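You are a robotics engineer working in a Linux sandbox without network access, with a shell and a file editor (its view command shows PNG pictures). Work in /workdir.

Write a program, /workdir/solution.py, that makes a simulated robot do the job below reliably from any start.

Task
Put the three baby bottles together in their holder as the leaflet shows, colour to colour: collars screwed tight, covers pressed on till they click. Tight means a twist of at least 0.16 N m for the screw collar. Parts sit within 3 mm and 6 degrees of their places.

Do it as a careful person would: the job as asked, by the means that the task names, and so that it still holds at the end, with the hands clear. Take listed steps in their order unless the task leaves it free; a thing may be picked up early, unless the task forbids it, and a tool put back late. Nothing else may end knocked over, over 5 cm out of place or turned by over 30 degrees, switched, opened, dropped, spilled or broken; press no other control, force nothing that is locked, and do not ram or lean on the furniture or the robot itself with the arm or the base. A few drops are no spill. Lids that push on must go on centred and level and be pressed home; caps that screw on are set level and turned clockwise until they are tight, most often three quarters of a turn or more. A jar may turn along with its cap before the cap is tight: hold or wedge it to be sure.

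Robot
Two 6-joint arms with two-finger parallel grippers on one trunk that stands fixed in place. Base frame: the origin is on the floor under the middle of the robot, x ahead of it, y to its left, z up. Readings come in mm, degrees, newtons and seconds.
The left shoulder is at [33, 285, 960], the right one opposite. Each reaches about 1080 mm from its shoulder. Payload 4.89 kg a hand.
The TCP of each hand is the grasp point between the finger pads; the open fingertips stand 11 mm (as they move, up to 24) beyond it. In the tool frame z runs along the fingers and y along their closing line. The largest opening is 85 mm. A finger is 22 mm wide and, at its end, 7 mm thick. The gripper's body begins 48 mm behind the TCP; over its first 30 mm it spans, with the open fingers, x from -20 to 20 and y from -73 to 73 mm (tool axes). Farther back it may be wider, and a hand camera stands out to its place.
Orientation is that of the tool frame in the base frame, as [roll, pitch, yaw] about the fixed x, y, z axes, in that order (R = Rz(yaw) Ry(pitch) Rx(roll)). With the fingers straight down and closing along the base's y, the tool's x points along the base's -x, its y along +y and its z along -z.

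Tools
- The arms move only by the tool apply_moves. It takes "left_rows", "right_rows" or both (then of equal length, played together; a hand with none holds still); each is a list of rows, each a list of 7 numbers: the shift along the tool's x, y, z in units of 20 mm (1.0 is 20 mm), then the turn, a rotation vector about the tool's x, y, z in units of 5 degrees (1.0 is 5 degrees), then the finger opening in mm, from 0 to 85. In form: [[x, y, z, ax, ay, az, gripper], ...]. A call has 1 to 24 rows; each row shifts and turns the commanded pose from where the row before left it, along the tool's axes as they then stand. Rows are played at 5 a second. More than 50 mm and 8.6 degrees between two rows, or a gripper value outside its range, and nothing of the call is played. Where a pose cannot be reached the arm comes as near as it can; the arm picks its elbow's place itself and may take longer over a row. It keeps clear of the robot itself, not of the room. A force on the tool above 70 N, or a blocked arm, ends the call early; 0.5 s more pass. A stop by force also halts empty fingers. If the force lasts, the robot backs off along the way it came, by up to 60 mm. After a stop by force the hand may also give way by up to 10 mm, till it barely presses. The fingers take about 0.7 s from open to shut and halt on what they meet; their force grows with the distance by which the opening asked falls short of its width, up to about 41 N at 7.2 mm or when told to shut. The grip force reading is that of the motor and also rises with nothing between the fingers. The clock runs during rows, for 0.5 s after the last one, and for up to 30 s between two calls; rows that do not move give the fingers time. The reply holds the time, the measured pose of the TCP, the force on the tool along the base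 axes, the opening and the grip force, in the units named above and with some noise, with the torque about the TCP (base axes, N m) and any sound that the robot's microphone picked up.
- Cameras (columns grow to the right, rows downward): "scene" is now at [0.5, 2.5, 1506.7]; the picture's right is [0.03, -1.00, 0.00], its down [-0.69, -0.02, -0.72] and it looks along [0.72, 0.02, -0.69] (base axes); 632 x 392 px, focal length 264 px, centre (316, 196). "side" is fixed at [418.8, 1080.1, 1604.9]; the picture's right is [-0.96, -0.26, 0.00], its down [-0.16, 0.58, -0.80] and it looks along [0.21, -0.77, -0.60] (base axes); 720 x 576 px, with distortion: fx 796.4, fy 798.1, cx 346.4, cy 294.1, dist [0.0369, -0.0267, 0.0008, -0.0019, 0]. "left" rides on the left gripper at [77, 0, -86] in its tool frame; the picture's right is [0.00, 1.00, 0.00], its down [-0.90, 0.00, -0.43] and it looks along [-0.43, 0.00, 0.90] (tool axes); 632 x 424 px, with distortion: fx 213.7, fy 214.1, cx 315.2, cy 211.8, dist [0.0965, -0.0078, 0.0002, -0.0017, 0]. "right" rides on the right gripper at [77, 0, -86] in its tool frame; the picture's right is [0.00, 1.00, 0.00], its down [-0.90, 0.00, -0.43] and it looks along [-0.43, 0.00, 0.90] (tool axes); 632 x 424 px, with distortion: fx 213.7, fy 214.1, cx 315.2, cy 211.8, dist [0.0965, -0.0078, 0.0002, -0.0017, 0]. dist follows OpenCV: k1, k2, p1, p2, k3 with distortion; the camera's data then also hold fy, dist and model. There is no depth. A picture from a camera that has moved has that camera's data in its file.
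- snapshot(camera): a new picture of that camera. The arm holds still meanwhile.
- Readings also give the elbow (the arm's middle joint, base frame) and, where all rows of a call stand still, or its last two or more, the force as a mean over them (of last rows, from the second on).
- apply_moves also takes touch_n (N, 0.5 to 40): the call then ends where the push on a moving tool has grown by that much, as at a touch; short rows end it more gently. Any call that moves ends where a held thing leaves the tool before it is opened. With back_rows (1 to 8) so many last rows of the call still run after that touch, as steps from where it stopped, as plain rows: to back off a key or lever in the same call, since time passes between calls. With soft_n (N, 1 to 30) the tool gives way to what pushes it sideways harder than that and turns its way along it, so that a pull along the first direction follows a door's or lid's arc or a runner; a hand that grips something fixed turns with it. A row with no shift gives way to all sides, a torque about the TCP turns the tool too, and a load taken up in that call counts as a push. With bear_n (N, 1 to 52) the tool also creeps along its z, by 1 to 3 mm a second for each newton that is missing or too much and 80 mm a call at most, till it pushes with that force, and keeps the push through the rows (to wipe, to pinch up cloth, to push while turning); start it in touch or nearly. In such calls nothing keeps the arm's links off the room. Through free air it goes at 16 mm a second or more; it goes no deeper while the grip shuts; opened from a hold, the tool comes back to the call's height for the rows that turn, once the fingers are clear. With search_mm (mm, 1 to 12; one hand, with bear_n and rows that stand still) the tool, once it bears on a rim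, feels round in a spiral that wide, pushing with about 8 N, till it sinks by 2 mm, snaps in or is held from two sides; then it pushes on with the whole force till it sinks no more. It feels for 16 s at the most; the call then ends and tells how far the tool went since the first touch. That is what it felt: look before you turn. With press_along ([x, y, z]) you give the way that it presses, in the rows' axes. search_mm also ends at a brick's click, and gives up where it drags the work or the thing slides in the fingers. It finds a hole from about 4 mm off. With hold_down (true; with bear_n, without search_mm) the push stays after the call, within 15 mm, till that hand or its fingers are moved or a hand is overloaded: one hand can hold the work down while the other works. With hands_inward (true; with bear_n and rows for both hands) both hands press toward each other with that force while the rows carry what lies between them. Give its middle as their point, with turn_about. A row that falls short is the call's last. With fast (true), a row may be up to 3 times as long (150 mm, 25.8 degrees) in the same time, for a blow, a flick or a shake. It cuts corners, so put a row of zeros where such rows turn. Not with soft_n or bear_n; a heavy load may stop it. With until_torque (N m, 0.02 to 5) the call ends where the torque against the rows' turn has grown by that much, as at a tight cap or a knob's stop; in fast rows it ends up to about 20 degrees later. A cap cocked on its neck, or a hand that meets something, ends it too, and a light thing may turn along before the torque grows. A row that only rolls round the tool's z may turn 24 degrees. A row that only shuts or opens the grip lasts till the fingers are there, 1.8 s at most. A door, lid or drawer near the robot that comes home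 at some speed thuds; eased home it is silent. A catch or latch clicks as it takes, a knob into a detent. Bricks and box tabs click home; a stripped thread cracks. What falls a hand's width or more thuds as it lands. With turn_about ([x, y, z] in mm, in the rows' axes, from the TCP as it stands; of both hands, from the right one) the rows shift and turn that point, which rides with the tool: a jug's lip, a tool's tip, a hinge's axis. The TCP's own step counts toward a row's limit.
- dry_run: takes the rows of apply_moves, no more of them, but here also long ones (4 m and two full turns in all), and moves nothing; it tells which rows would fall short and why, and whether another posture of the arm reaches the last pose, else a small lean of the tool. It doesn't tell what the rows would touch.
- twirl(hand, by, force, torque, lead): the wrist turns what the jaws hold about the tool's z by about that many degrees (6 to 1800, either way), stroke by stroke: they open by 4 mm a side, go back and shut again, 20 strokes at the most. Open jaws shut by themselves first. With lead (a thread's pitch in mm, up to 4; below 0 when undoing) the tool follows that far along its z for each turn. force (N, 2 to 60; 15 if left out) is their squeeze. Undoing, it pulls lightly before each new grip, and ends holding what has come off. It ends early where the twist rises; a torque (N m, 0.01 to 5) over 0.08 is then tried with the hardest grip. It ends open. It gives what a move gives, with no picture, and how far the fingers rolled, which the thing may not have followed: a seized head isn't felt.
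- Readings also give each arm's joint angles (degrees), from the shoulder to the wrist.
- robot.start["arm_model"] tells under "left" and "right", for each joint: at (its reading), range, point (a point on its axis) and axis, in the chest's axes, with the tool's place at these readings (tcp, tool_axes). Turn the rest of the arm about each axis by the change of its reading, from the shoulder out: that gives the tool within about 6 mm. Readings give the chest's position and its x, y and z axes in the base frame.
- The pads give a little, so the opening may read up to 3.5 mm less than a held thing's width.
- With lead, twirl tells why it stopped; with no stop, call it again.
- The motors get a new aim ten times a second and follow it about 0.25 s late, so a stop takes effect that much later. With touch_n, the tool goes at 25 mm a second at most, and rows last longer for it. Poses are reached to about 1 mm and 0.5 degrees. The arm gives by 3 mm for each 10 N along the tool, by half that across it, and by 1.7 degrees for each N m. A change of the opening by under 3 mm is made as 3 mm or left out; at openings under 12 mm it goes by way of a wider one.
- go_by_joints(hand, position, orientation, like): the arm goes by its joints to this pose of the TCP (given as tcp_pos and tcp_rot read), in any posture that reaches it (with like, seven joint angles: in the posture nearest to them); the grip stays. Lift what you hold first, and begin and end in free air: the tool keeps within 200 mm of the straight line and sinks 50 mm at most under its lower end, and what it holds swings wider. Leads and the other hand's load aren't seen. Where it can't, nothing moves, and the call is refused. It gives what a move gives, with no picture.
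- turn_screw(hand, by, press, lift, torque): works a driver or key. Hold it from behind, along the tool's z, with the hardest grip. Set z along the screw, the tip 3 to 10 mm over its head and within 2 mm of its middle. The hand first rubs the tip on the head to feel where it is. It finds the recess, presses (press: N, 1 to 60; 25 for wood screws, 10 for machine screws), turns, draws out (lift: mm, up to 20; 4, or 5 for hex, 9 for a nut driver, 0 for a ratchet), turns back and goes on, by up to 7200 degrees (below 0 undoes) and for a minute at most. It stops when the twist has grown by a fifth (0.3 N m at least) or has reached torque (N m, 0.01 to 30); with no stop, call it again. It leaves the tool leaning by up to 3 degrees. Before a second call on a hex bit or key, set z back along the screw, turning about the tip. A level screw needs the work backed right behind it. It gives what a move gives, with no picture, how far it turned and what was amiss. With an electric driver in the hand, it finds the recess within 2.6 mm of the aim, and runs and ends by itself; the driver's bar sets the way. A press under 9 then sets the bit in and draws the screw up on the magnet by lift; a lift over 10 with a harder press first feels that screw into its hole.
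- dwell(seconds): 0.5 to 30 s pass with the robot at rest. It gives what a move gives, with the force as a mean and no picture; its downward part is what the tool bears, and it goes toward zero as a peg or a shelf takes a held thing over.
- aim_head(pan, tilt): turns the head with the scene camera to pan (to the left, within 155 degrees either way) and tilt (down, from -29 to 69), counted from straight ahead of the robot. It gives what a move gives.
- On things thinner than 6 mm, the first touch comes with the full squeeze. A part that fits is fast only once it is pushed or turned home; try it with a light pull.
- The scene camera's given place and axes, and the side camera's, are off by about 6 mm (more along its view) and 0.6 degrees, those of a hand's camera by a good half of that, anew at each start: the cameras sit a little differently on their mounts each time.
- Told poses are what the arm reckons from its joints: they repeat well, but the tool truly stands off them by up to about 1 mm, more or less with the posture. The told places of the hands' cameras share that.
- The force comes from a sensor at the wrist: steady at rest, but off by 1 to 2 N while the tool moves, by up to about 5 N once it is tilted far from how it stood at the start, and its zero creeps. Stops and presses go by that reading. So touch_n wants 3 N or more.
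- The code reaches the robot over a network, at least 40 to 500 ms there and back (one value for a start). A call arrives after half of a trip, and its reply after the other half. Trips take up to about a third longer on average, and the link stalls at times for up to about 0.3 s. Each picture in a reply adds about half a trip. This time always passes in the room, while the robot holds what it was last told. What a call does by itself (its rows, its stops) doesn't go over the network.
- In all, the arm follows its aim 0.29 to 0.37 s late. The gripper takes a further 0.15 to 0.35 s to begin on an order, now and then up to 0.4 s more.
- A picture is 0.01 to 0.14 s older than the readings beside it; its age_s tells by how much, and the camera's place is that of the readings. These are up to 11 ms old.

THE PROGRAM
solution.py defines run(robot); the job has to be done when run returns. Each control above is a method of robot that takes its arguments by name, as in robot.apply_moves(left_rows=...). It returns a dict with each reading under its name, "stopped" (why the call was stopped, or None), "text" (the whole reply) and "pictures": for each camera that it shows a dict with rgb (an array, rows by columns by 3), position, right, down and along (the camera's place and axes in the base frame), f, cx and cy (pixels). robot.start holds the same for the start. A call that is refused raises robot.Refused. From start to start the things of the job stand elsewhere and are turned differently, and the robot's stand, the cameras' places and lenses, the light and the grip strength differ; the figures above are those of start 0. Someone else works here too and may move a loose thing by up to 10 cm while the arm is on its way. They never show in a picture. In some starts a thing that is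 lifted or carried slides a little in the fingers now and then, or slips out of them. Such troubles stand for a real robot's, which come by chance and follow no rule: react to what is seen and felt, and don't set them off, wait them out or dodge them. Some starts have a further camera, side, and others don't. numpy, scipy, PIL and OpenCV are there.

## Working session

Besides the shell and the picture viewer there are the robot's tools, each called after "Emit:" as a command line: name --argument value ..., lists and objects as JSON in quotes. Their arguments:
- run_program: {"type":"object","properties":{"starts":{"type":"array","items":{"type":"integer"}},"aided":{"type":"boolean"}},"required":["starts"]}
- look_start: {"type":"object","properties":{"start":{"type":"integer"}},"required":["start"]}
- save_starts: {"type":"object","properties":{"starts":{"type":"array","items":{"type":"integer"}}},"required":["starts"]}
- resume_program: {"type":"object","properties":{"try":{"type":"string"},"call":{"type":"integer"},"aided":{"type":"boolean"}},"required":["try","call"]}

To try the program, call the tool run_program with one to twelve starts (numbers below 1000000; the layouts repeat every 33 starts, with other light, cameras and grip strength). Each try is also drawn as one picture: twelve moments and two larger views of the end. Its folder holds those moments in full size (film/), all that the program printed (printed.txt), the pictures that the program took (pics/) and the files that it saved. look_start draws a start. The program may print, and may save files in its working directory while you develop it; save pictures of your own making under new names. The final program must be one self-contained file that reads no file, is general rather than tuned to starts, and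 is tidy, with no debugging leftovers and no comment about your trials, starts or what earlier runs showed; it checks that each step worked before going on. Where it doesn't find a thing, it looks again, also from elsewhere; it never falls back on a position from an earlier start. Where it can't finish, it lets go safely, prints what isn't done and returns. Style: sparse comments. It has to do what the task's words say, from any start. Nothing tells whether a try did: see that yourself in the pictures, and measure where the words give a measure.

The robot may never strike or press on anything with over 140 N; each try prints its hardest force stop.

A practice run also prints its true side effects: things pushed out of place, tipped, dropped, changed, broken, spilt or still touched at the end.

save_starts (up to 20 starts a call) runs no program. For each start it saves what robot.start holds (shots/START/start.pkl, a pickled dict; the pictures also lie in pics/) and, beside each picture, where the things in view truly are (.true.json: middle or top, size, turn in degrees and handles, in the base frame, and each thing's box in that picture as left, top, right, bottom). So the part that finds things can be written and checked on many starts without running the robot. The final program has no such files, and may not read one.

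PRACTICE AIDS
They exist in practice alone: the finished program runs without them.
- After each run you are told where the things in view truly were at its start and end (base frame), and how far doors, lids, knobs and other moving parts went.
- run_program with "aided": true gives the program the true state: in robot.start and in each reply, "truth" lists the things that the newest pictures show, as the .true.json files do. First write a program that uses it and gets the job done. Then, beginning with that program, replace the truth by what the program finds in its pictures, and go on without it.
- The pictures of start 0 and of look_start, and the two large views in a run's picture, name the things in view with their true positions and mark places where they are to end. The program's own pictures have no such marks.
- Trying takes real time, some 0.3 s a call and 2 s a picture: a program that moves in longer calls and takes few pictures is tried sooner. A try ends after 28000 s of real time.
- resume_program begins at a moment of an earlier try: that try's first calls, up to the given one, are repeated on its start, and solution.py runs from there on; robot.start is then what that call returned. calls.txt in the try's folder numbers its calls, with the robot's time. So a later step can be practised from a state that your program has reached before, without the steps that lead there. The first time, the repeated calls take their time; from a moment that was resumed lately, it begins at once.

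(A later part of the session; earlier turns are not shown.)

```bash
cd /workdir && cat parts/p0_head.py parts/p1_shapes.py parts/p2_hand.py parts/p3_view.py
```

```text
"""Assembles three baby bottles in their holder: bottles, vent tubes, teats, collars, covers.

Lengths are in mm, angles in degrees, forces in N. Places are in the robot's base frame.
"""
import collections
import functools
import itertools

import cv2
import numpy as np
from scipy import ndimage
from scipy.spatial.transform import Rotation

HANDS = ('left', 'right')
COLOURS = ('green', 'pink', 'yellow')
TABLE, MAT, PLATE = 740.0, 748.0, 752.0
UP = np.array([0.0, 0.0, 1.0])
norm = np.linalg.norm


def unit(v):
    return v / np.maximum(norm(v, axis=-1, keepdims=True), 1e-9)


def turn(rotvec):
    return Rotation.from_rotvec(np.radians(rotvec)).as_matrix()


def turn_of(R):
    return np.degrees(Rotation.from_matrix(R).as_rotvec())


def angle_between(a, b):
    return float(np.degrees(np.arccos(np.clip(unit(a) @ unit(b), -1, 1))))


def heading(azimuth, tilt=90.0):
    """The direction that leans from the vertical by tilt, toward azimuth."""
    a, t = np.radians(azimuth), np.radians(tilt)
    return np.array([np.cos(a) * np.sin(t), np.sin(a) * np.sin(t), np.cos(t)])


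def frame_about(axis):
    x, y, z = axis
    first = unit(np.array([z, 0.0, -x]) if abs(y) < 0.9 else np.array([0.0, z, -y]))
    a, b, c = first
    return np.array([first, [y * c - z * b, z * a - x * c, x * b - y * a], axis]).T



def frame_with(axis, side):
    side = unit(side - axis * (side @ axis))
    return np.column_stack([np.cross(side, axis), side, axis])

# ---------------------------------------------------------------- shapes

class Shape:
    """A solid of revolution, from its counter-clockwise outline of (radius, height) corners."""
    CELL = 0.25

    def __init__(self, outline):
        self.corner = np.array(outline, float)
        self.step = np.roll(self.corner, -1, 0) - self.corner
        self.normal = unit(self.step[:, ::-1] * [1, -1])
        before = np.roll(self.normal, 1, 0)
        bend = np.arctan2(before[:, 0] * self.normal[:, 1] - before[:, 1] * self.normal[:, 0],
                          (before * self.normal).sum(1))
        self.convex, self.sharp = bend > 0, abs(bend) > 0.8
        self.bisector = before + self.normal
        self.radius, self.top = self.corner.max(0)
        self.foot = self.corner[:, 1].min()
        self.reach = np.arange(0.9, np.hypot(2 * self.radius, self.top - self.foot), 1.3)
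        solid = np.zeros((int(self.top / self.CELL) + 8, int(self.radius / self.CELL) + 8), np.uint8)
        cv2.fillPoly(solid, [np.int32((self.corner / self.CELL + [0, 3]) * 16)], 1, shift=4)
        self.solid = cv2.erode(solid, np.ones((3, 3), np.uint8)) > 0

    @functools.lru_cache(maxsize=None)
    def skin(self, spacing, lift=0.0):
        """Points spread over the outer surface, raised off it by lift."""
        points = []
        for corner, step, normal in zip(self.corner, self.step, self.normal):
            count = int(np.ceil(norm(step) / spacing)) * (normal[0] > -0.1)
            for k in range(count):
                r, z = corner + step * (k + 0.5) / count + normal * lift
                around = np.linspace(0, 2 * np.pi, max(int(2 * np.pi * r / spacing), 1), endpoint=False) + k
                points += [(max(r, 0) * np.cos(a), max(r, 0) * np.sin(a), z) for a in around]
        return np.array(points)

    def blocks(self, points, ways):
        """Which of the rays, given in the shape's own frame, pass through it."""
        p = points[:, None].astype(np.float32) + ways[:, None].astype(np.float32) * self.reach[:, None].astype(np.float32)
        rows = np.clip(p[..., 2] / self.CELL + 3.5, 0, self.solid.shape[0] - 1).astype(int)
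        cols = np.minimum(np.hypot(p[..., 0], p[..., 1]) / self.CELL + 0.5, self.solid.shape[1] - 1).astype(int)
        return self.solid[rows, cols].any(1)

    def edges(self, eye, spacing):
        """The edges seen from eye: points, tangents, outward normals, and whether they are on the outline."""
        r, z = self.corner.T
        nr, nz = self.normal.T
        rho, phi0 = max(np.hypot(eye[0], eye[1]), 1e-6), np.arctan2(eye[1], eye[0])
        count = np.clip(2 * np.pi * r / spacing, 6, 72).astype(int) * (r > 0)
        i = np.repeat(np.arange(len(r)), count)
        phi = (np.arange(len(i)) - np.repeat(np.cumsum(count) - count, count) + 0.5) * 2 * np.pi / count[i]
        dr, dz = rho * np.cos(phi) - r[i], eye[2] - z[i]
        front, front_before = nr[i] * dr + nz[i] * dz > 0, nr[i - 1] * dr + nz[i - 1] * dz > 0
        keep = ((front != front_before) & self.convex[i]) | (front & front_before & self.sharp[i])
        i, phi, crease = i[keep], phi[keep], (front & front_before)[keep]

        limb = (r - nz * (eye[2] - z) / np.where(abs(nr) > 1e-6, nr, 1e-6)) / rho
        count = np.round(norm(self.step, axis=1) / spacing).astype(int) * ((abs(limb) < 0.98) & (nr > 0) & (r > 0))
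        j = np.repeat(np.arange(len(r)), count)
        share = np.tile((np.arange(len(j)) - np.repeat(np.cumsum(count) - count, count) + 0.5) / count[j], 2)
        phi = np.concatenate([phi, np.arccos(limb[j]), -np.arccos(limb[j])]) + phi0
        j = np.tile(j, 2)

        c, s = np.cos(phi), np.sin(phi)

        def swept(rz):
            return np.stack([rz[:, 0] * c, rz[:, 0] * s, rz[:, 1]], 1)

        points = swept(np.vstack([self.corner[i], self.corner[j] + self.step[j] * share[:, None]]))
        outward = swept(np.vstack([self.bisector[i], self.normal[j]]))
        tangent = swept(np.vstack([np.zeros((len(i), 2)), self.step[j]]))
        tangent[:len(i), 0], tangent[:len(i), 1] = -s[:len(i)], c[:len(i)]
        way = unit(eye - points)
        seen = ~self.blocks(points, way)
        outline = ~np.concatenate([crease, np.zeros(len(j), bool)]) & ~self.blocks(points, -way)
        return points[seen], tangent[seen], outward[seen], outline[seen]


class Band(Shape):
    """The coloured band round a bottle, of which only the near side shows."""

    def edges(self, eye, spacing):
        points, tangent, outward, _ = super().edges(eye, spacing)
        near = (points * (eye - points))[:, :2].sum(1) > -1
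        outward[abs(outward[:, 2]) > 0.5, :2] = 0
        return points[near], tangent[near], outward[near], near[near]


class Glass(Shape):
    def edges(self, eye, spacing):
        edges = super().edges(eye, spacing)
        bare = (edges[0][:, 2] < SHAPES['band'].foot) | (edges[0][:, 2] > SHAPES['band'].top)
        return [column[bare] for column in edges]


SHAPES = dict(
    band=Band([(0, 28), (26.2, 28), (26.2, 62), (0, 62)]),
    shoulder=Shape([(0, 62), (26, 62), (26, 76), (0, 76)]),
    bottle=Glass([(0, 0), (24, 0), (25.7, 2), (25.9, 76), (20.3, 84), (20, 102), (17.8, 102), (17.6, 84), (0, 84)]),
    vent=Shape([(0, 0), (2.4, 0), (3.9, 2.3), (3.9, 62), (15, 62), (17.3, 68), (19, 68), (19, 70), (10, 70), (10, 82),
                (8.2, 84), (0, 84)]),
    teat=Shape([(11, 0), (19, 0), (19, 3), (14, 3), (14, 16), (12.6, 21), (5.6, 28.6), (5.2, 33), (6, 36.5), (4.8, 39.6),
                (0, 39.6), (0, 18), (11, 16)]),
    collar=Shape([(21.3, 0), (24.5, 0), (24.5, 13.5), (22.5, 13.5), (22.5, 18.3), (21.5, 19.5), (14.8, 19.5),
                  (14.8, 16.3), (21.3, 16.3)]),
    cover=Shape([(23, 0), (24.8, 0), (24.8, 22), (22.5, 40), (17, 46), (0, 46), (0, 43), (20, 38), (23, 22)]),
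    ring=Shape([(27.4, 0), (29.4, 0), (29.4, 18), (27.8, 18)]),
    peg=Shape([(4.8, 0), (8, 0), (8, 66), (4.8, 66)]))


# ---------------------------------------------------------------- the gripper's shape, in the tool frame

def finger_reach(width):
    """How far the fingertips stand beyond the TCP."""
    return np.sqrt(57.5 ** 2 - (width / 2 - 5.7) ** 2) - 33.0


def finger_links(width):
    """Each link of the two fingers as a (y, z) outline and half its width in x."""
    y, tip = width / 2, finger_reach(width)
    links = [([(y, tip), (y + 7, tip), (y + 10, tip - 36), (y, tip - 38)], 11),
             ([(y + 7, tip - 3), (y + 12.5, tip - 8), (y + 12.5, tip - 36), (y + 7, tip - 36)], 6),
             ([(y + 1, tip - 38), (y + 12, tip - 33), (y + 31, tip - 47), (y + 30, tip - 56), (y + 2, tip - 50)], 14),
             ([(y + 2, tip - 40), (y + 13, tip - 42), (20, -82), (7, -76)], 20),
             ([(y + 19, tip - 52), (y + 32, tip - 50), (y * 0.3 + 56, -92 + (85 - width) * 0.28), (30, -90)], 14)]
    return [(np.array(outline) * [side, 1], half) for outline, half in links for side in (1, -1)]



def prism(outline, half, spacing):
    """Points on the sides of a (y, z) outline drawn out along x."""
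    rim = np.vstack([np.linspace(a, b, int(np.ceil(norm(b - a) / spacing)), endpoint=False)
                     for a, b in zip(outline, np.roll(outline, -1, 0))])
    return np.array([(x, y, z) for x in np.linspace(-half, half, int(np.ceil(2 * half / spacing)) + 1) for y, z in rim])


def box(x, y, z, spacing):
    return prism(np.array([(-y, z[0]), (y, z[0]), (y, z[1]), (-y, z[1])]), np.ptp(x) / 2, spacing) + [np.mean(x), 0, 0]


@functools.lru_cache(maxsize=None)
def hand_points(opening, width):
    """Points on the hand as it closes from opening to width: x, y, z and the extra room that each wants."""
    links = finger_links(opening)
    barrel = [heading(azimuth) * 38 + UP * z for azimuth in range(0, 360, 24) for z in range(-100, -261, -20)]
    groups = [([prism(*link, 5.5) for link in links[:4] + finger_links(width)[:2]], 0),
              ([prism(*link, 10) for link in links[4:]], 2),
              ([box((-20, 20), 22, (-52, -100), 14), box((63, 98), 16, (-85, -118), 12), box((38, 63), 10, (-105, -125), 14),
                box((-54, -28), 18, (-83, -123), 14), np.array(barrel)], 6)]
    return np.vstack([np.column_stack([p, np.full(len(p), extra)]) for points, extra in groups for p in points])

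# ---------------------------------------------------------------- pictures

WOOD_TINT = np.array([0.18, 0.0, -0.35])


def ramp(x, low, high):
    return np.clip((x - low) / (high - low), 0, 1)


class Camera:
    """What is learnt about one camera: how it sits on its mount, and its colour cast."""

    def __init__(self):
        self.mount = np.zeros(6)
        self.gain = np.ones(3, np.float32)


class View:
    def __init__(self, picture, camera, tool=None, width=None):
        self.camera = camera
        self.told_eye = np.array(picture['position'], float)
        self.told_axes = Rotation.from_matrix([picture['right'], picture['down'], picture['along']]).as_matrix()
        self.focal = np.array([picture['f'], picture.get('fy', picture['f'])])
        self.middle = np.array([picture['cx'], picture['cy']])
        self.dist = np.array(picture.get('dist', np.zeros(5)), float)
        self.raw = cv2.GaussianBlur(np.asarray(picture['rgb'], np.float32), (0, 0), 0.7)
        self.size = np.array(self.raw.shape[1::-1])
        self.sway = np.zeros(6)
        self.tool, self.width, self.maps = tool, width, {}
        self.aim()
        self.clear = np.ones(self.raw.shape[:2], np.uint8)
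        if tool is not None:
            self.mask_hand(width)

    def aim(self):
        error = self.camera.mount + self.sway
        self.eye = self.told_eye + error[:3] @ self.told_axes
        self.axes = turn(error[3:]).T @ self.told_axes

    def project(self, points, slopes=False):
        c = (points - self.eye) @ self.axes.T
        depth = np.maximum(c[:, 2:], 1e-3)
        xy = np.clip(c[:, :2] / depth, -1.9, 1.9)
        k1, k2, p1, p2, _ = self.dist
        r2 = (xy * xy).sum(1, keepdims=True)
        scale = 1 + r2 * (k1 + k2 * r2) + 2 * (xy @ [p2, p1])[:, None]
        pixel = (xy * scale + r2 * [p2, p1]) * self.focal + self.middle
        pixel[c[:, 2] < 15] = -999
        if not slopes:
            return pixel
        bend = scale[..., None] * np.eye(2) + (2 * k1 + 4 * k2 * r2)[..., None] * xy[:, :, None] * xy[:, None]
        bend *= self.focal[:, None] / depth[..., None]
        return pixel, np.concatenate([bend, -bend @ xy[..., None]], 2), c

    def mask_hand(self, width):
        place, axes = self.tool
        for outline, half in finger_links(width):
            pixels = self.project(place + np.array([(x, y, z) for y, z in outline for x in (-half, half)]) @ axes.T)
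            cv2.fillConvexPoly(self.clear, cv2.convexHull(np.int32(pixels[pixels[:, 0] > -999])), 0)
        self.clear[int(self.project((place + axes @ [20, 0, -50])[None])[0, 1]):] = 0
        self.clear = cv2.erode(self.clear, np.ones((13, 13), np.uint8))

    def inside(self, pixel, margin=1):
        return ((pixel >= margin) & (pixel < self.size - 1 - margin)).all(1)

    def at(self, image, pixel):
        p = np.clip(pixel + 0.5, 0, self.size - 1).astype(int)
        return image[p[:, 1], p[:, 0]]

    def sees(self, pixel):
        return self.inside(pixel) & (self.at(self.clear, pixel) > 0)

    def sees_held(self, pixel, points):
        x, y, _ = ((points - self.tool[0]) @ self.tool[1]).T
        return self.sees(pixel) | self.inside(pixel, 3) & ((abs(y) < self.width / 2 - 1) | (x > 13))

    def map(self, name):
        """How much each pixel looks like the named material, from 0 to 255."""
        if not self.maps:
            self.maps = {key: np.uint8(255 * like + 0.5) for key, like in materials(self.raw * self.camera.gain).items()}
        return self.maps[name]

    def like(self, names, pixel):
        column, row = np.clip(pixel + 0.5, 0, self.size - 1).astype(int).T
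        return np.array([self.map(name)[row, column] for name in names]) / np.float32(255)


def materials(rgb):
    hue, saturation, value = cv2.split(cv2.cvtColor(rgb + 2, cv2.COLOR_RGB2HSV))
    lit = ramp(value, 10, 24)

    def tone(middle, spread, dull, vivid):
        return ramp(abs((hue - middle + 180) % 360 - 180), spread + 8, spread) * ramp(saturation, dull, vivid) * lit

    r, g, b = cv2.split(np.log(cv2.GaussianBlur(rgb, (0, 0), 0.8) + 2))
    warmth = r - g - 0.45 * (g - b)
    yellow = tone(51, 10, 0.3, 0.42) * ramp(warmth, -0.09, -0.17)
    cloth = np.maximum(tone(20, 6, 0.56, 0.66), tone(280, 22, 0.15, 0.25))
    blue = tone(214, 14, 0.25, 0.35) * ramp(b - g, 0.19, 0.29)
    beige = tone(42, 10, 0.14, 0.22) * (1 - yellow) * (1 - cloth)
    glare = tone(46, 8, 0.18, 0.3) * ramp(warmth, 0.0, -0.05) * ramp(value, 160, 205)
    rubber = beige * ramp(warmth, 0.005, -0.03)
    mat = tone(200, 22, 0.05, 0.12) * (1 - blue)
    glass = ramp(saturation, 0.22, 0.12) * lit
    return dict(green=tone(128, 28, 0.16, 0.3), pink=tone(340, 16, 0.16, 0.3), yellow=yellow, blue=blue, beige=beige,
                rubber=rubber, mat=mat, glass=glass, cloth=cloth, paper=ramp(saturation, 0.38, 0.26) * lit,
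                glaring=np.maximum(yellow, glare), background=np.minimum(0.4 + 0.6 * (beige - rubber + mat) - 0.25 * glass, 1))


def balance(views):
    """Sets the camera's colour gains so that the table's wood has its usual tint."""
    spots = np.stack(np.meshgrid(np.arange(500, 1000, 8.0), np.arange(-600, 700, 8.0), TABLE), -1).reshape(-1, 3)
    tints = []
    for view in views:
        pixel = view.project(spots)
        rgb = view.at(view.raw, pixel[view.sees(pixel)]) + 2
        tint = np.log(rgb / rgb[:, 1:2])
        tints.append(tint[(abs(tint - WOOD_TINT) < 0.18).all(1) & (rgb[:, 0] > 60) & (rgb[:, 0] < 245)])
    views[0].camera.gain = np.float32(np.exp(WOOD_TINT - np.median(np.vstack(tints), 0)))
    for view in views:
        view.maps = {}
```

```bash
cd /workdir && cat parts/p4_fit.py parts/p5_find.py
```

```text
# ---------------------------------------------------------------- fitting shapes to pictures

FREE = np.array([6.0, 6.0, 6.0, 12.0, 12.0, 12.0])
STANDING = np.array([6.0, 6.0, 0.05, 0.05, 0.05, 0.05])
NUDGED = np.array([2.0, 2.0, 0.7, 2.0, 2.0, 3.0])
HELD = np.array([4.0, 1.0, 4.0, 0.3, 8.0, 0.3])
SLIDING = np.array([6.0, 6.0, 0.3, 0.05, 0.05, 3.0])
HEART = dict(ring=9, peg=33, bottle=45, vent=68, teat=14, collar=10, cover=23)


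class Thing:
    """A part: foot is the middle of its underside, axis points from there to its top."""

    def __init__(self, kind, colour, foot, axis=UP):
        self.kind, self.colour = kind, colour
        self.foot, self.axis = np.array(foot, float), np.array(axis, float)
        self.shape = SHAPES[kind]
        self.score = self.seen = 0.0

    @property
    def middle(self):
        return self.foot + self.axis * self.shape.top / 2

    @property
    def heart(self):
        """The middle of the part's bulk."""
        return self.foot + self.axis * HEART[self.kind]

    @property
    def tilt(self):
        return angle_between(self.axis, UP)

    @property
    def lowest(self):
        r, z = self.shape.corner.T
        return self.foot[2] + (z * self.axis[2] - r * np.hypot(*self.axis[:2])).min()

    def copy(self):
        return Thing(self.kind, self.colour, self.foot, self.axis)

    def move(self, change, pivot):
        rotation = turn(change[3:])
        self.foot, self.axis = pivot + change[:3] + rotation @ (self.foot - pivot), rotation @ self.axis

    def skin(self, spacing, lift=0.0):
        return self.foot + self.shape.skin(spacing, lift) @ frame_about(self.axis).T

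    def layers(self):
        if self.kind == 'bottle':
            return [(SHAPES['band'], self.colour, 1.0), (self.shape, 'glass', 0.5)]
        return [(self.shape, self.colour, 1.0)]

    def hides(self, points, eye, shape=None):
        frame = frame_about(self.axis)
        way = unit(points - eye)
        size = self.shape.reach[-1] / 2
        along = way @ (self.middle - eye)
        near = (norm(eye + way * along[:, None] - self.middle, axis=1) < size) & (along < norm(points - eye, axis=1) + size)
        hidden = np.zeros(len(points), bool)
        if near.any():
            start = eye + way[near] * np.minimum(along + size, norm(points - eye, axis=1))[near, None]
            hidden[near] = (shape or self.shape).blocks((start - self.foot) @ frame, -way[near] @ frame)
        return hidden


def expected_edges(view, thing, others=(), held=False):
    """Where the thing's edges should show: for each layer, its material and weight, then arrays over the edge points."""
    frame = frame_about(thing.axis)
    if held and thing.kind == 'teat' and view.width > 14:
        frame = frame_with(thing.axis, view.tool[1][:, 1]) * [1, min((view.width + 0.7) / 28, 1), 1]  # the grip flattens it
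    per_pixel = norm(thing.middle - view.eye) / view.focal[0]
    for shape, material, trust in thing.layers():
        points, tangent, outward, outline = shape.edges(np.linalg.solve(frame, view.eye - thing.foot), 3.0 * per_pixel)
        points = thing.foot + points @ frame.T
        pixel, slopes, c = view.project(points, True)
        keep = view.sees_held(pixel, points) if held else view.sees(pixel)
        for other in others:
            if other is not thing and keep.any():
                keep[keep] = ~other.hides(points[keep], view.eye)
        if keep.sum() < 4:
            continue
        to_camera = (view.axes @ frame).T
        run = unit(np.einsum('nij,nj->ni', slopes[keep], tangent[keep] @ to_camera))
        across = run[:, ::-1] * [1, -1]
        slope = np.einsum('ni,nij->nj', across, slopes[keep])
        side = np.where((slope * (outward[keep] @ to_camera)).sum(1) < 0, -1, 1)[:, None]
        yield material, trust, points[keep], c[keep], pixel[keep], slopes[keep], across * side, slope * side, outline[keep]


def slide(things, views, reach, others=(), tool=None):
    """Shifts the things, over the table or between the tool's pads, to where their outlines best enclose their colours."""
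    steps = np.arange(-reach, reach + 1, 2.0)
    shifts = np.stack(np.meshgrid(steps, steps), -1).reshape(-1, 2) @ (np.eye(3)[:2] if tool is None else tool.T[::2])
    worth = np.zeros(len(shifts))
    for view, thing in itertools.product(views, things):
        for material, trust, _, _, pixel, slopes, across, _, outline in expected_edges(view, thing, others, tool is not None):
            moved = pixel[outline, None] + np.einsum('nij,mj->nmi', slopes[outline], shifts @ view.axes.T)
            for side in (-1, 1):
                looks = view.like(['rubber' if material == 'beige' else material], (moved + 2 * side * across[outline, None]).reshape(-1, 2))
                worth -= side * trust * looks.reshape(-1, len(shifts)).sum(0)
    for thing in things:
        thing.foot = thing.foot + shifts[np.argmax(worth - 0.01 * norm(shifts, axis=1))]


def sample(image, pixels):
    return cv2.remap(image, pixels, None, cv2.INTER_LINEAR, borderMode=cv2.BORDER_REPLICATE)


def match_edges(view, thing, span, others=(), held=False):
    """Pairs the thing's expected edges with edges in the picture, at most span mm across them."""
    per_pixel = norm(thing.middle - view.eye) / view.focal[0]
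    found = []
    for material, trust, points, c, pixel, _, across, slope, outline in expected_edges(view, thing, others, held):
        reach = float(np.clip(span / per_pixel, 1.5, 14))
        offsets = np.arange(-np.ceil(reach) - 2, np.ceil(reach) + 2.1, 0.5)
        lines = np.float32(pixel[:, None] + across[:, None] * offsets[:, None])
        aside = np.float32(across[:, None, ::-1] * [0.8, -0.8])
        colour = sample(view.raw, lines - aside) + sample(view.raw, lines + aside)
        like = sample(view.map('glaring' if material == 'yellow' else material), lines) / np.float32(255)
        change = norm(colour[:, 2:] - colour[:, :-2], axis=2)
        level = norm(colour, axis=2).mean(1, keepdims=True) + 60
        here, before, after = change[:, 3:-3], change[:, 2:-4], change[:, 4:-2]
        inner, outer, offsets = np.maximum(like[:, :-8], like[:, 1:-7]), like[:, 8:], offsets[4:-4]
        strength = ramp(here / level, 0.008, 0.05) * ((here >= before) & (here > after)) * (0.1 + 0.9 * inner)
        if material in COLOURS + ('blue',):
            strength *= np.where(outline[:, None], 1 - 0.7 * outer, 0.5)
        best = np.argmax(strength * (1 + np.sqrt(here / level) * 3) * np.exp(-0.5 * (offsets / reach) ** 2), 1)
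        n = np.arange(len(best))
        a, b, d = before[n, best], here[n, best], after[n, best]
        offset = offsets[best] + np.clip(0.25 * (d - a) / np.maximum(2 * b - a - d, 1e-6), -0.25, 0.25)
        found.append((points, c, slope, offset, strength[n, best] * trust, np.where(outline, 1.0, 0.5) * trust))
        if DEV is not None: DEV.append((view, thing, None, pixel, across, slope, offset, strength[n, best] * trust))  # DEV
    return [np.concatenate(column) for column in zip(*found)]


DEV = None  # DEV


def motion_rows(match, view, pivot):
    """How the matched edges move in the picture as their thing shifts, and turns about the pivot."""
    slope = match[2] @ view.axes
    return np.hstack([slope, np.radians(np.cross(match[0] - pivot, slope))])


def edge_weights(match, left, scale):
    return match[4] / (1 + (left / scale) ** 2) ** 2


def fit(things, views, spans, slack, others=(), tool=None):
    """Moves the things as one body onto their edges in the views and returns the share of edges found.

    slack: how far they may plausibly shift along and turn about the base's axes, or the tool's if they are held.
    """
    axes = np.kron(np.eye(2), np.eye(3) if tool is None else tool)
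    stiffness = axes / np.square(slack) @ axes.T
    total, score, seen = np.zeros(6), 0.0, 0.0
    for span in spans:
        pivot = np.mean([thing.heart for thing in things], 0)
        matches = [(view, match_edges(view, thing, span, others, tool is not None)) for view in views for thing in things]
        matches = [(view, match) for view, match in matches if match]
        if not matches:
            break
        rows = np.vstack([motion_rows(match, view, pivot) for view, match in matches])
        match = [np.concatenate(column) for column in zip(*[match for _, match in matches])]
        change = np.zeros(6)
        for narrow in (1, 2, 4):
            weight = edge_weights(match, match[3] - rows @ change, np.maximum(span * norm(match[2], axis=1) / narrow, 1.0)) / 2
            change = np.linalg.solve(rows.T * weight @ rows + stiffness, rows.T @ (weight * match[3]) - stiffness @ total)
        for thing in things:
            thing.move(change, pivot)
        total += change
        seen = match[5].sum()
        score = edge_weights(match, match[3] - rows @ change, 1.5).sum() / max(seen, 20)
    for thing in things:
        thing.score, thing.seen = score, seen
    return score


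def coloured(thing, points, eye):
    """Which of the points lie behind the thing's coloured part."""
    if thing.kind == 'bottle':
        return thing.hides(points, eye, SHAPES['band']) & ~thing.hides(points, eye, SHAPES['shoulder'])
    return thing.hides(points, eye)


def fit_held(part, view):
    """Where the part lies between the pads; it may have slid down or swung since it was where it is thought to be."""
    place, axes = view.tool
    sight = frame_about(unit(part.heart - view.eye))
    steps = np.arange(-0.6, 0.6, 0.018)
    screen = view.eye + 400 * np.stack(np.broadcast_arrays(steps[:, None], steps, 1), -1).reshape(-1, 3) @ sight.T
    pixel = view.project(screen)
    like = view.like([dict(beige='rubber').get(part.colour, part.colour)], pixel)[0]
    worth = (like - 0.5 * view.sees(pixel)) * view.inside(pixel)
    worth /= max(coloured(part, screen, view.eye).sum(), 100)
    down, trials = -way_out(axes), []
    for drop, swing in [(0, 0)] + list(itertools.product((0, 11, 22), (0, -12, 12, -25, 25))):
        trial = part.copy()
        trial.move(np.append(down * drop, axes[:, 1] * swing), place + axes[:, 2] * 14)
        if trials:
            slide([trial], [view], 6, tool=axes)
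        fit([trial], [view], (4, 3, 2, 1.5), HELD, tool=axes)
        shift = trial.heart - part.heart
        unlikely = norm(shift) / 300 + norm(shift - down * max(shift @ down, 0)) / 100 + angle_between(trial.axis, part.axis) / 200
        trials.append((worth[coloured(trial, screen, view.eye)].sum() + trial.score * np.sqrt(trial.seen) / 10 - unlikely, trial))
    best = max(trials, key=lambda trial: trial[0])[1]
    if norm(best.heart - part.heart) < 4.5 and angle_between(best.axis, part.axis) < 6:  # within the picture's own error
        best.foot, best.axis = (best.foot + part.foot) / 2, unit(best.axis + part.axis)
    return best


def adjust(things, slacks, views, spans):
    """Fits the things, the cameras' mounts and each view's small sway together."""
    cameras = list({id(view.camera): view.camera for view in views}.values())
    stiffness = np.concatenate(slacks + [[4, 4, 4, 0.5, 0.5, 0.5]] * len(cameras) + [[0.3, 0.3, 0.3, 0.06, 0.06, 0.06]] * len(views)) ** -2.0
    total = np.concatenate([np.zeros(6 * len(things))] + [c.mount for c in cameras] + [v.sway for v in views])
    of_thing, of_camera, of_view = np.split(np.arange(len(total)).reshape(-1, 6), [len(things), len(things) + len(cameras)])
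    for span in spans:
        blocks = []
        for (k, view), (n, thing) in itertools.product(enumerate(views), enumerate(things)):
            match = view.inside(view.project(thing.middle[None]))[0] and match_edges(view, thing, span)
            if match:
                own = -np.hstack([match[2], np.radians(np.cross(match[1], match[2]))])
                columns = np.concatenate([of_thing[n], of_camera[cameras.index(view.camera)], of_view[k]])
                blocks.append((columns, np.hstack([motion_rows(match, view, thing.heart), own, own]), match))
        change = np.zeros(len(total))
        for narrow in (1, 2, 4):
            information, pull = np.diag(stiffness), -stiffness * total
            for columns, rows, match in blocks:
                scale = np.maximum(span * norm(match[2], axis=1) / narrow, 1.0)
                weight = edge_weights(match, match[3] - rows @ change[columns], scale) / 2
                information[np.ix_(columns, columns)] += rows.T * weight @ rows
                pull[columns] += rows.T @ (weight * match[3])
            change = np.linalg.solve(information, pull)
        total += change
        for thing, columns in zip(things, of_thing):
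            thing.move(change[columns], thing.heart)
        for camera, columns in zip(cameras, of_camera):
            camera.mount = total[columns]
        for view, columns in zip(views, of_view):
            view.sway = total[columns]
            view.aim()


# ---------------------------------------------------------------- finding things

WORK_AREA = np.array([[410.0, -660.0], [1090.0, 780.0]])
CELL = 5.0
RESTING_TILTS = dict(ring={0: 1}, bottle={0: 1, 90: 24, 180: 1}, vent={0: 1, 76: 24, 127: 18, 180: 1},
                     teat={0: 1, 18: 8, 112: 12}, collar={0: 1, 16: 6, 90: 6, 180: 1},
                     cover={0: 1, 14: 6, 93: 12, 180: 1})
SURE = dict(ring=0.55, bottle=0.55, vent=0.6, teat=0.85, collar=0.6, cover=0.7)


def votes(views, names, axes):
    """For each material, how well the views agree that it fills each cell of a grid."""
    grid = np.stack(np.meshgrid(*map(np.float32, axes), indexing='ij'), -1)
    shares = []
    for cells in np.array_split(grid.reshape(-1, 3), grid.size // 150000 + 1):
        agree, judged = np.zeros((2, len(names), len(cells)), np.float32)
        for view in views:
            pixel = view.project(cells)
            trust = np.float32(np.clip(330 / norm(cells - view.eye, axis=1), 0, 1) ** 2) * view.sees(pixel)
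            *looks, against = view.like(names + ['background'], pixel)
            agree += trust * looks
            judged += trust * np.maximum(looks, against)
        shares.append(agree / (judged + 0.04 * len(views) + 0.1))
    return dict(zip(names, np.hstack(shares).reshape(-1, *grid.shape[:3])))


def nearest_views(views, thing, count=5):
    usable = [v for v in views if v.sees(v.project(thing.middle[None]))[0]]
    return sorted(usable, key=lambda v: norm(v.eye - thing.middle))[:count]


class Table:
    """Height maps of what stays put: mats, pegs, cloths and the leaflet."""
    CORNER, STEP, SIZE = np.array([360.0, -780.0]), 2.0, (470, 850)
    MAT_SIZE, LEAFLET_WIDTH, LEAFLET_TOP, LEAFLET_LEAN = (320, 260), 420, 1012, 0.42

    def __init__(self, views):
        axes = [c + np.arange(n) * self.STEP for c, n in zip(self.CORNER, self.SIZE)]
        self.spots = np.stack(np.meshgrid(*axes, indexing='ij'), -1)
        share = votes(views, ['mat', 'paper', 'beige', 'cloth'], [axes[0][::2], axes[1][::2], [MAT - 3]])
        share = {name: cv2.resize(s[..., 0], self.SIZE[::-1]) for name, s in share.items()}
        self.ground = np.full(self.SIZE, TABLE, np.float32)
        self.pegs = []
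        for _ in range(2):
            middle, yaw = self.rectangle(share['mat'] * (self.ground == TABLE), self.MAT_SIZE)
            self.ground[self.covered(middle, yaw, self.MAT_SIZE)] = MAT
            pegs = [Thing('peg', 'mat', np.append(middle, MAT) + turn(UP * yaw) @ [110, y, 0]) for y in (-86, 0, 86)]
            for peg in pegs:
                fit([peg], nearest_views(views, peg), (7, 4, 2), STANDING)
            self.pegs = max(self.pegs, pegs, key=lambda row: sum(peg.score for peg in row))

        behind_mats = self.spots[self.ground == MAT, 0].max() + 20
        middle, yaw = self.rectangle(share['paper'] * (self.ground == TABLE), (60, self.LEAFLET_WIDTH), behind_mats)
        self.leaflet = middle, yaw  # DEV
        behind, aside = np.moveaxis((self.spots - middle) @ turn(UP * yaw)[:2, :2], -1, 0)
        board = np.minimum(TABLE + (behind + 33) / self.LEAFLET_LEAN, self.LEAFLET_TOP)
        board[abs(aside) > self.LEAFLET_WIDTH / 2 + 8] = 0
        cloth = ndimage.binary_closing(ndimage.binary_opening(share['cloth'] > 0.4, iterations=3), iterations=6)
        self.heaps = np.where(cloth, TABLE + np.minimum(15 + 1.5 * self.STEP * ndimage.distance_transform_edt(cloth), 95), 0)
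        self.fixed = np.float32(np.maximum.reduce([self.ground, board, self.heaps]))
        bare = ndimage.binary_opening(share['beige'] + share['mat'] > 0.55, iterations=4)
        rows, columns = (np.flatnonzero(p > 0.3 * p.max()) for p in (bare.sum(1), bare.sum(0)))
        top = np.zeros(self.SIZE, bool)
        top[max(rows[0], 1):rows[-1], max(columns[0], 1):columns[-1]] = True
        self.inland = ndimage.distance_transform_edt(top) * self.STEP

    def rectangle(self, share, size, behind=0):
        """Where a rectangle of that size best outlines a patch of the map."""
        reach = int(np.hypot(*size) / 2 / self.STEP) + 12
        grid = np.stack(np.mgrid[-reach:reach + 1, -reach:reach + 1], -1) * self.STEP
        found = []
        for yaw in np.arange(-20, 20.1, 1.0):
            local = grid @ turn(UP * yaw)[:2, :2]
            beyond = (abs(local) - np.divide(size, 2)).max(-1)
            kernel = -np.sign(beyond) * np.clip(1 - abs(beyond) / 20, 0, 1) * ~((behind > 0) & (local[..., 0] > size[0] / 2 - 20))
            response = cv2.filter2D(share, -1, np.float32(kernel), borderType=cv2.BORDER_CONSTANT)
            response *= self.spots[..., 0] > behind
            found.append((response.max(), yaw, self.spots.reshape(-1, 2)[response.argmax()]))
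        _, yaw, middle = max(found, key=lambda f: f[0])
        return middle, yaw

    def covered(self, middle, yaw, size):
        return (abs((self.spots - middle[:2]) @ turn(UP * yaw)[:2, :2]) <= np.divide(size, 2)).all(-1)

    @classmethod
    def cells(cls, points):
        return tuple(np.clip((points[..., k] - cls.CORNER[k]) / cls.STEP + 0.5, 0, cls.SIZE[k] - 1).astype(int) for k in (0, 1))

    def at(self, heights, points):
        return heights[self.cells(points)]


def resting_axes(kind):
    return [heading(azimuth, tilt) for tilt, count in RESTING_TILTS[kind].items() for azimuth in np.arange(count) * 360 / count]


def guesses(kind, colour, share, corner, places, table, raised):
    """The poses in which the part best covers cells of its colour, with none of that colour around it."""
    margin = 16
    padded = np.pad(share, margin)
    strides = np.array(padded.strides) // padded.itemsize
    seeds = np.argwhere(ndimage.uniform_filter(share, (3, 3, 3) if kind in ('vent', 'teat') else (11, 11, 3)) > 0.1)
    spots = corner + seeds * CELL
    usable = (table.at(table.inland, spots) > 0) & (table.at(table.fixed, spots) < spots[:, 2] + 25)
    seeds, spots = seeds[usable], spots[usable]
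    ground = np.full(len(seeds), PLATE) if kind == 'ring' else table.at(table.ground, spots)
    found = []
    shape, heart = SHAPES['band' if kind == 'bottle' else kind], HEART[kind]
    for axis in resting_axes(kind):
        lowest = spots[:, 2] + Thing(kind, colour, -axis * heart, axis).lowest
        rest = ground if abs(axis[2]) == 1 else TABLE + 3
        resting = (lowest > rest - 4) & (lowest < rest + 5 + raised)
        here = spots[resting]
        at = ((seeds[resting] + margin) @ strides)[:, None]
        inner, outer = (padded.ravel()[at + np.round((p - UP * heart) @ frame_about(axis).T / CELL).astype(int) @ strides].mean(1)
                        for p in (shape.skin(10, -2), shape.skin(14, 8)))
        worth = inner - 0.7 * outer
        for _ in range(places if len(here) else 0):
            best = np.argmax(worth)
            if worth[best] > 0.1:
                found.append((worth[best], here[best], axis))
            worth[norm(here - here[best], axis=1) < 22] = 0
    kept = []
    for worth, spot, axis in sorted(found, key=lambda f: -f[0]):
        rivals = [k for k in kept if norm(k[1] - spot) < 22]
        new_place = not rivals and sum(k[3] for k in kept) < places
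        new_way = 0 < len(rivals) < 3 and worth > 0.75 * rivals[0][0] and all(k[2] @ axis < 0.96 for k in rivals)
        if new_place or new_way or axis[2] == 1:
            kept.append((worth, spot, axis, new_place))
    return [Thing(kind, colour, spot - axis * heart, axis) for _, spot, axis, _ in kept]


def standing_bottles(views, colour, table, area):
    """Guesses from the near side of the band, which is all that shows of it from above."""
    spots = table.spots[::3, ::3].reshape(-1, 2)
    spots = spots[((spots > area[0]) & (spots < area[1])).all(1)]
    spots = np.column_stack([spots, table.at(cv2.dilate(table.ground, np.ones((9, 9))), spots)])
    spots = spots[(table.at(table.inland, spots) > 0) & (table.at(table.fixed, spots) < MAT + 25)]
    worth = np.zeros(len(spots))
    for view in views:
        toward = unit((view.eye - spots) * [1, 1, 0])
        aside = toward[:, [1, 0, 2]] * [1, -1, 0]
        for out, side, height, sign in ((26, 0, 35, 1), (26, 0, 55, 1), (18, 18, 45, 1), (18, -18, 45, 1),
                                        (26, 0, 16, -1), (26, 0, 74, -1), (0, 34, 45, -1), (0, -34, 45, -1)):
            pixel = view.project(spots + toward * out + aside * side + UP * height)
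            worth += sign * view.like([colour], pixel)[0] * view.sees(pixel)
    found = []
    while len(found) < 9 and worth.max(initial=0) > 2:
        best = spots[np.argmax(worth)]
        found.append(Thing('bottle', colour, best))
        worth[norm(spots - best, axis=1) < 30] = 0
    return found


def plausible(thing, table):
    """From 0 to 1: whether the thing rests on the table or a mat in a way that it could stay in."""
    if thing.kind == 'ring':
        return 1.0
    corners = thing.shape.corner[thing.shape.convex]
    around = np.linspace(0, 2 * np.pi, 24, endpoint=False)
    rims = np.array([(r * np.cos(a), r * np.sin(a), z) for r, z in corners for a in around])
    points = np.vstack([thing.foot + rims @ frame_about(thing.axis).T, thing.skin(5)])
    gaps = [points[:, 2] - table.at(table.ground, points + [x, y, 0]) for x in (-3, 3) for y in (-3, 3)]
    gap = np.min(gaps, 0)
    touching = np.float32(points[gap < np.max(gaps, 0).min() + 2, :2])
    balance_point = thing.foot + thing.axis * dict(vent=62, teat=12).get(thing.kind, thing.shape.top / 2)
    overhang = -cv2.pointPolygonTest(cv2.convexHull(touching), tuple(balance_point[:2]), True)
    sunk = ramp(TABLE - points[:, 2].min(), 3, 9)
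    return float((1 - 0.25 * ramp(gap.min(), 3, 8)) * (1 - 0.25 * ramp(overhang, 3, 8)) * (1 - sunk))


def overlap(a, b):
    if norm(a.middle - b.middle) > 110:
        return False
    cores = [t.foot + np.outer(np.linspace(*dict(vent=(66, 78), bottle=(22, 86), cover=(18, 28)).get(t.kind, (10, 14)), 5), t.axis)
             for t in (a, b)]
    limit = 0.6 * sum(dict(vent=12, teat=14).get(t.kind, 25) for t in (a, b))
    return norm(cores[0][:, None] - cores[1], axis=2).min() < limit


def settle(thing, views, table, others):
    """Fits a rough guess to the views and scores it."""
    near = nearest_views(views, thing)
    slide([thing], near, 12)
    if fit([thing], near, (5, 3), [6, 6, 0.3, 1, 1, 1] if thing.axis[2] == 1 else FREE / 3, others) > 0.18:
        thing.score = fit([thing], near, (5, 3, 2), FREE, others) * plausible(thing, table)
    return thing


def polish(thing, views, table, others):
    """Tries the thing's other resting poses at the same place and keeps the best."""
    near = nearest_views(views, thing, 3)
    trials = []
    for axis in resting_axes(thing.kind) + [-thing.axis]:
        trial = Thing(thing.kind, thing.colour, thing.heart - axis * HEART[thing.kind], axis)
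        trial.foot[2] += (table.at(table.ground, thing.heart) if abs(axis[2]) == 1 else TABLE + 3) - trial.lowest
        slide([trial], near, 10)
        fit([trial], near, (4, 3), FREE / 3)
        trials.append(trial)
    best = sorted(trials, key=lambda t: -t.score)[:4]
    return max([thing] + [settle(t, views, table, others) for t in best], key=lambda t: t.score)


def find(views, wanted, table, known=(), area=WORK_AREA, raised=0, thorough=True):
    """Looks for the wanted (kind, colour) pairs on the table, away from the known things."""
    corner = np.append(area[0], TABLE + 2)
    names = {colour: 'rubber' if colour == 'beige' else colour for _, colour in wanted}
    share = votes(views, list(names.values()), [np.arange(a, b, CELL) for a, b in zip(corner, np.append(area[1], TABLE + 115))])
    candidates, likeliest = [], []
    for (kind, colour), count in sorted(collections.Counter(wanted).items()):
        rough = guesses(kind, colour, share[names[colour]], corner, count + (6 if kind == 'teat' else 4), table, raised)
        if kind == 'bottle':
            rough += standing_bottles(views, colour, table, area)
        rough = [t for t in rough if not any(overlap(t, other) for other in known)]
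        candidates += [settle(t, views, table, table.pegs) for t in rough]
        likeliest += rough[:3 * count:3]
    things, wanted = [], list(wanted)
    for thing in sorted(candidates, key=lambda t: -t.score / SURE[t.kind]):
        hopeless = thing.score < 0.2 and thing not in likeliest
        if hopeless or (thing.kind, thing.colour) not in wanted or any(overlap(thing, t) for t in things + list(known)):
            continue
        if thorough and thing.kind != 'ring' and (thing.score < SURE[thing.kind] or thing.tilt > 45):
            thing = polish(thing, views, table, table.pegs)
        if thing.score > (0.6 if thorough else 0.45) * SURE[thing.kind] and not any(overlap(thing, t) for t in things + list(known)):
            things.append(thing)
            wanted.remove((thing.kind, thing.colour))
    global CANDS; CANDS = candidates + things  # DEV
    return things


def calibrate(things, views, table, spans):
    """Refines the cameras' mounts on these things; those that stand flat give the height."""
    slacks = []
    for thing in things:
        height = PLATE if thing.kind == 'ring' else table.at(table.ground, thing.foot)
        ring = thing.foot + np.array([heading(a) for a in range(0, 360, 30)]) * (thing.shape.radius + 5)
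        flat = thing.kind == 'ring' or thing.kind != 'vent' and thing.tilt < 9 and np.ptp(table.at(table.ground, ring)) == 0
        if flat:
            thing.axis, thing.foot = UP, np.append(thing.middle[:2], height)
        slacks.append(STANDING if flat else FREE)
    adjust(things, slacks, views, spans)
```

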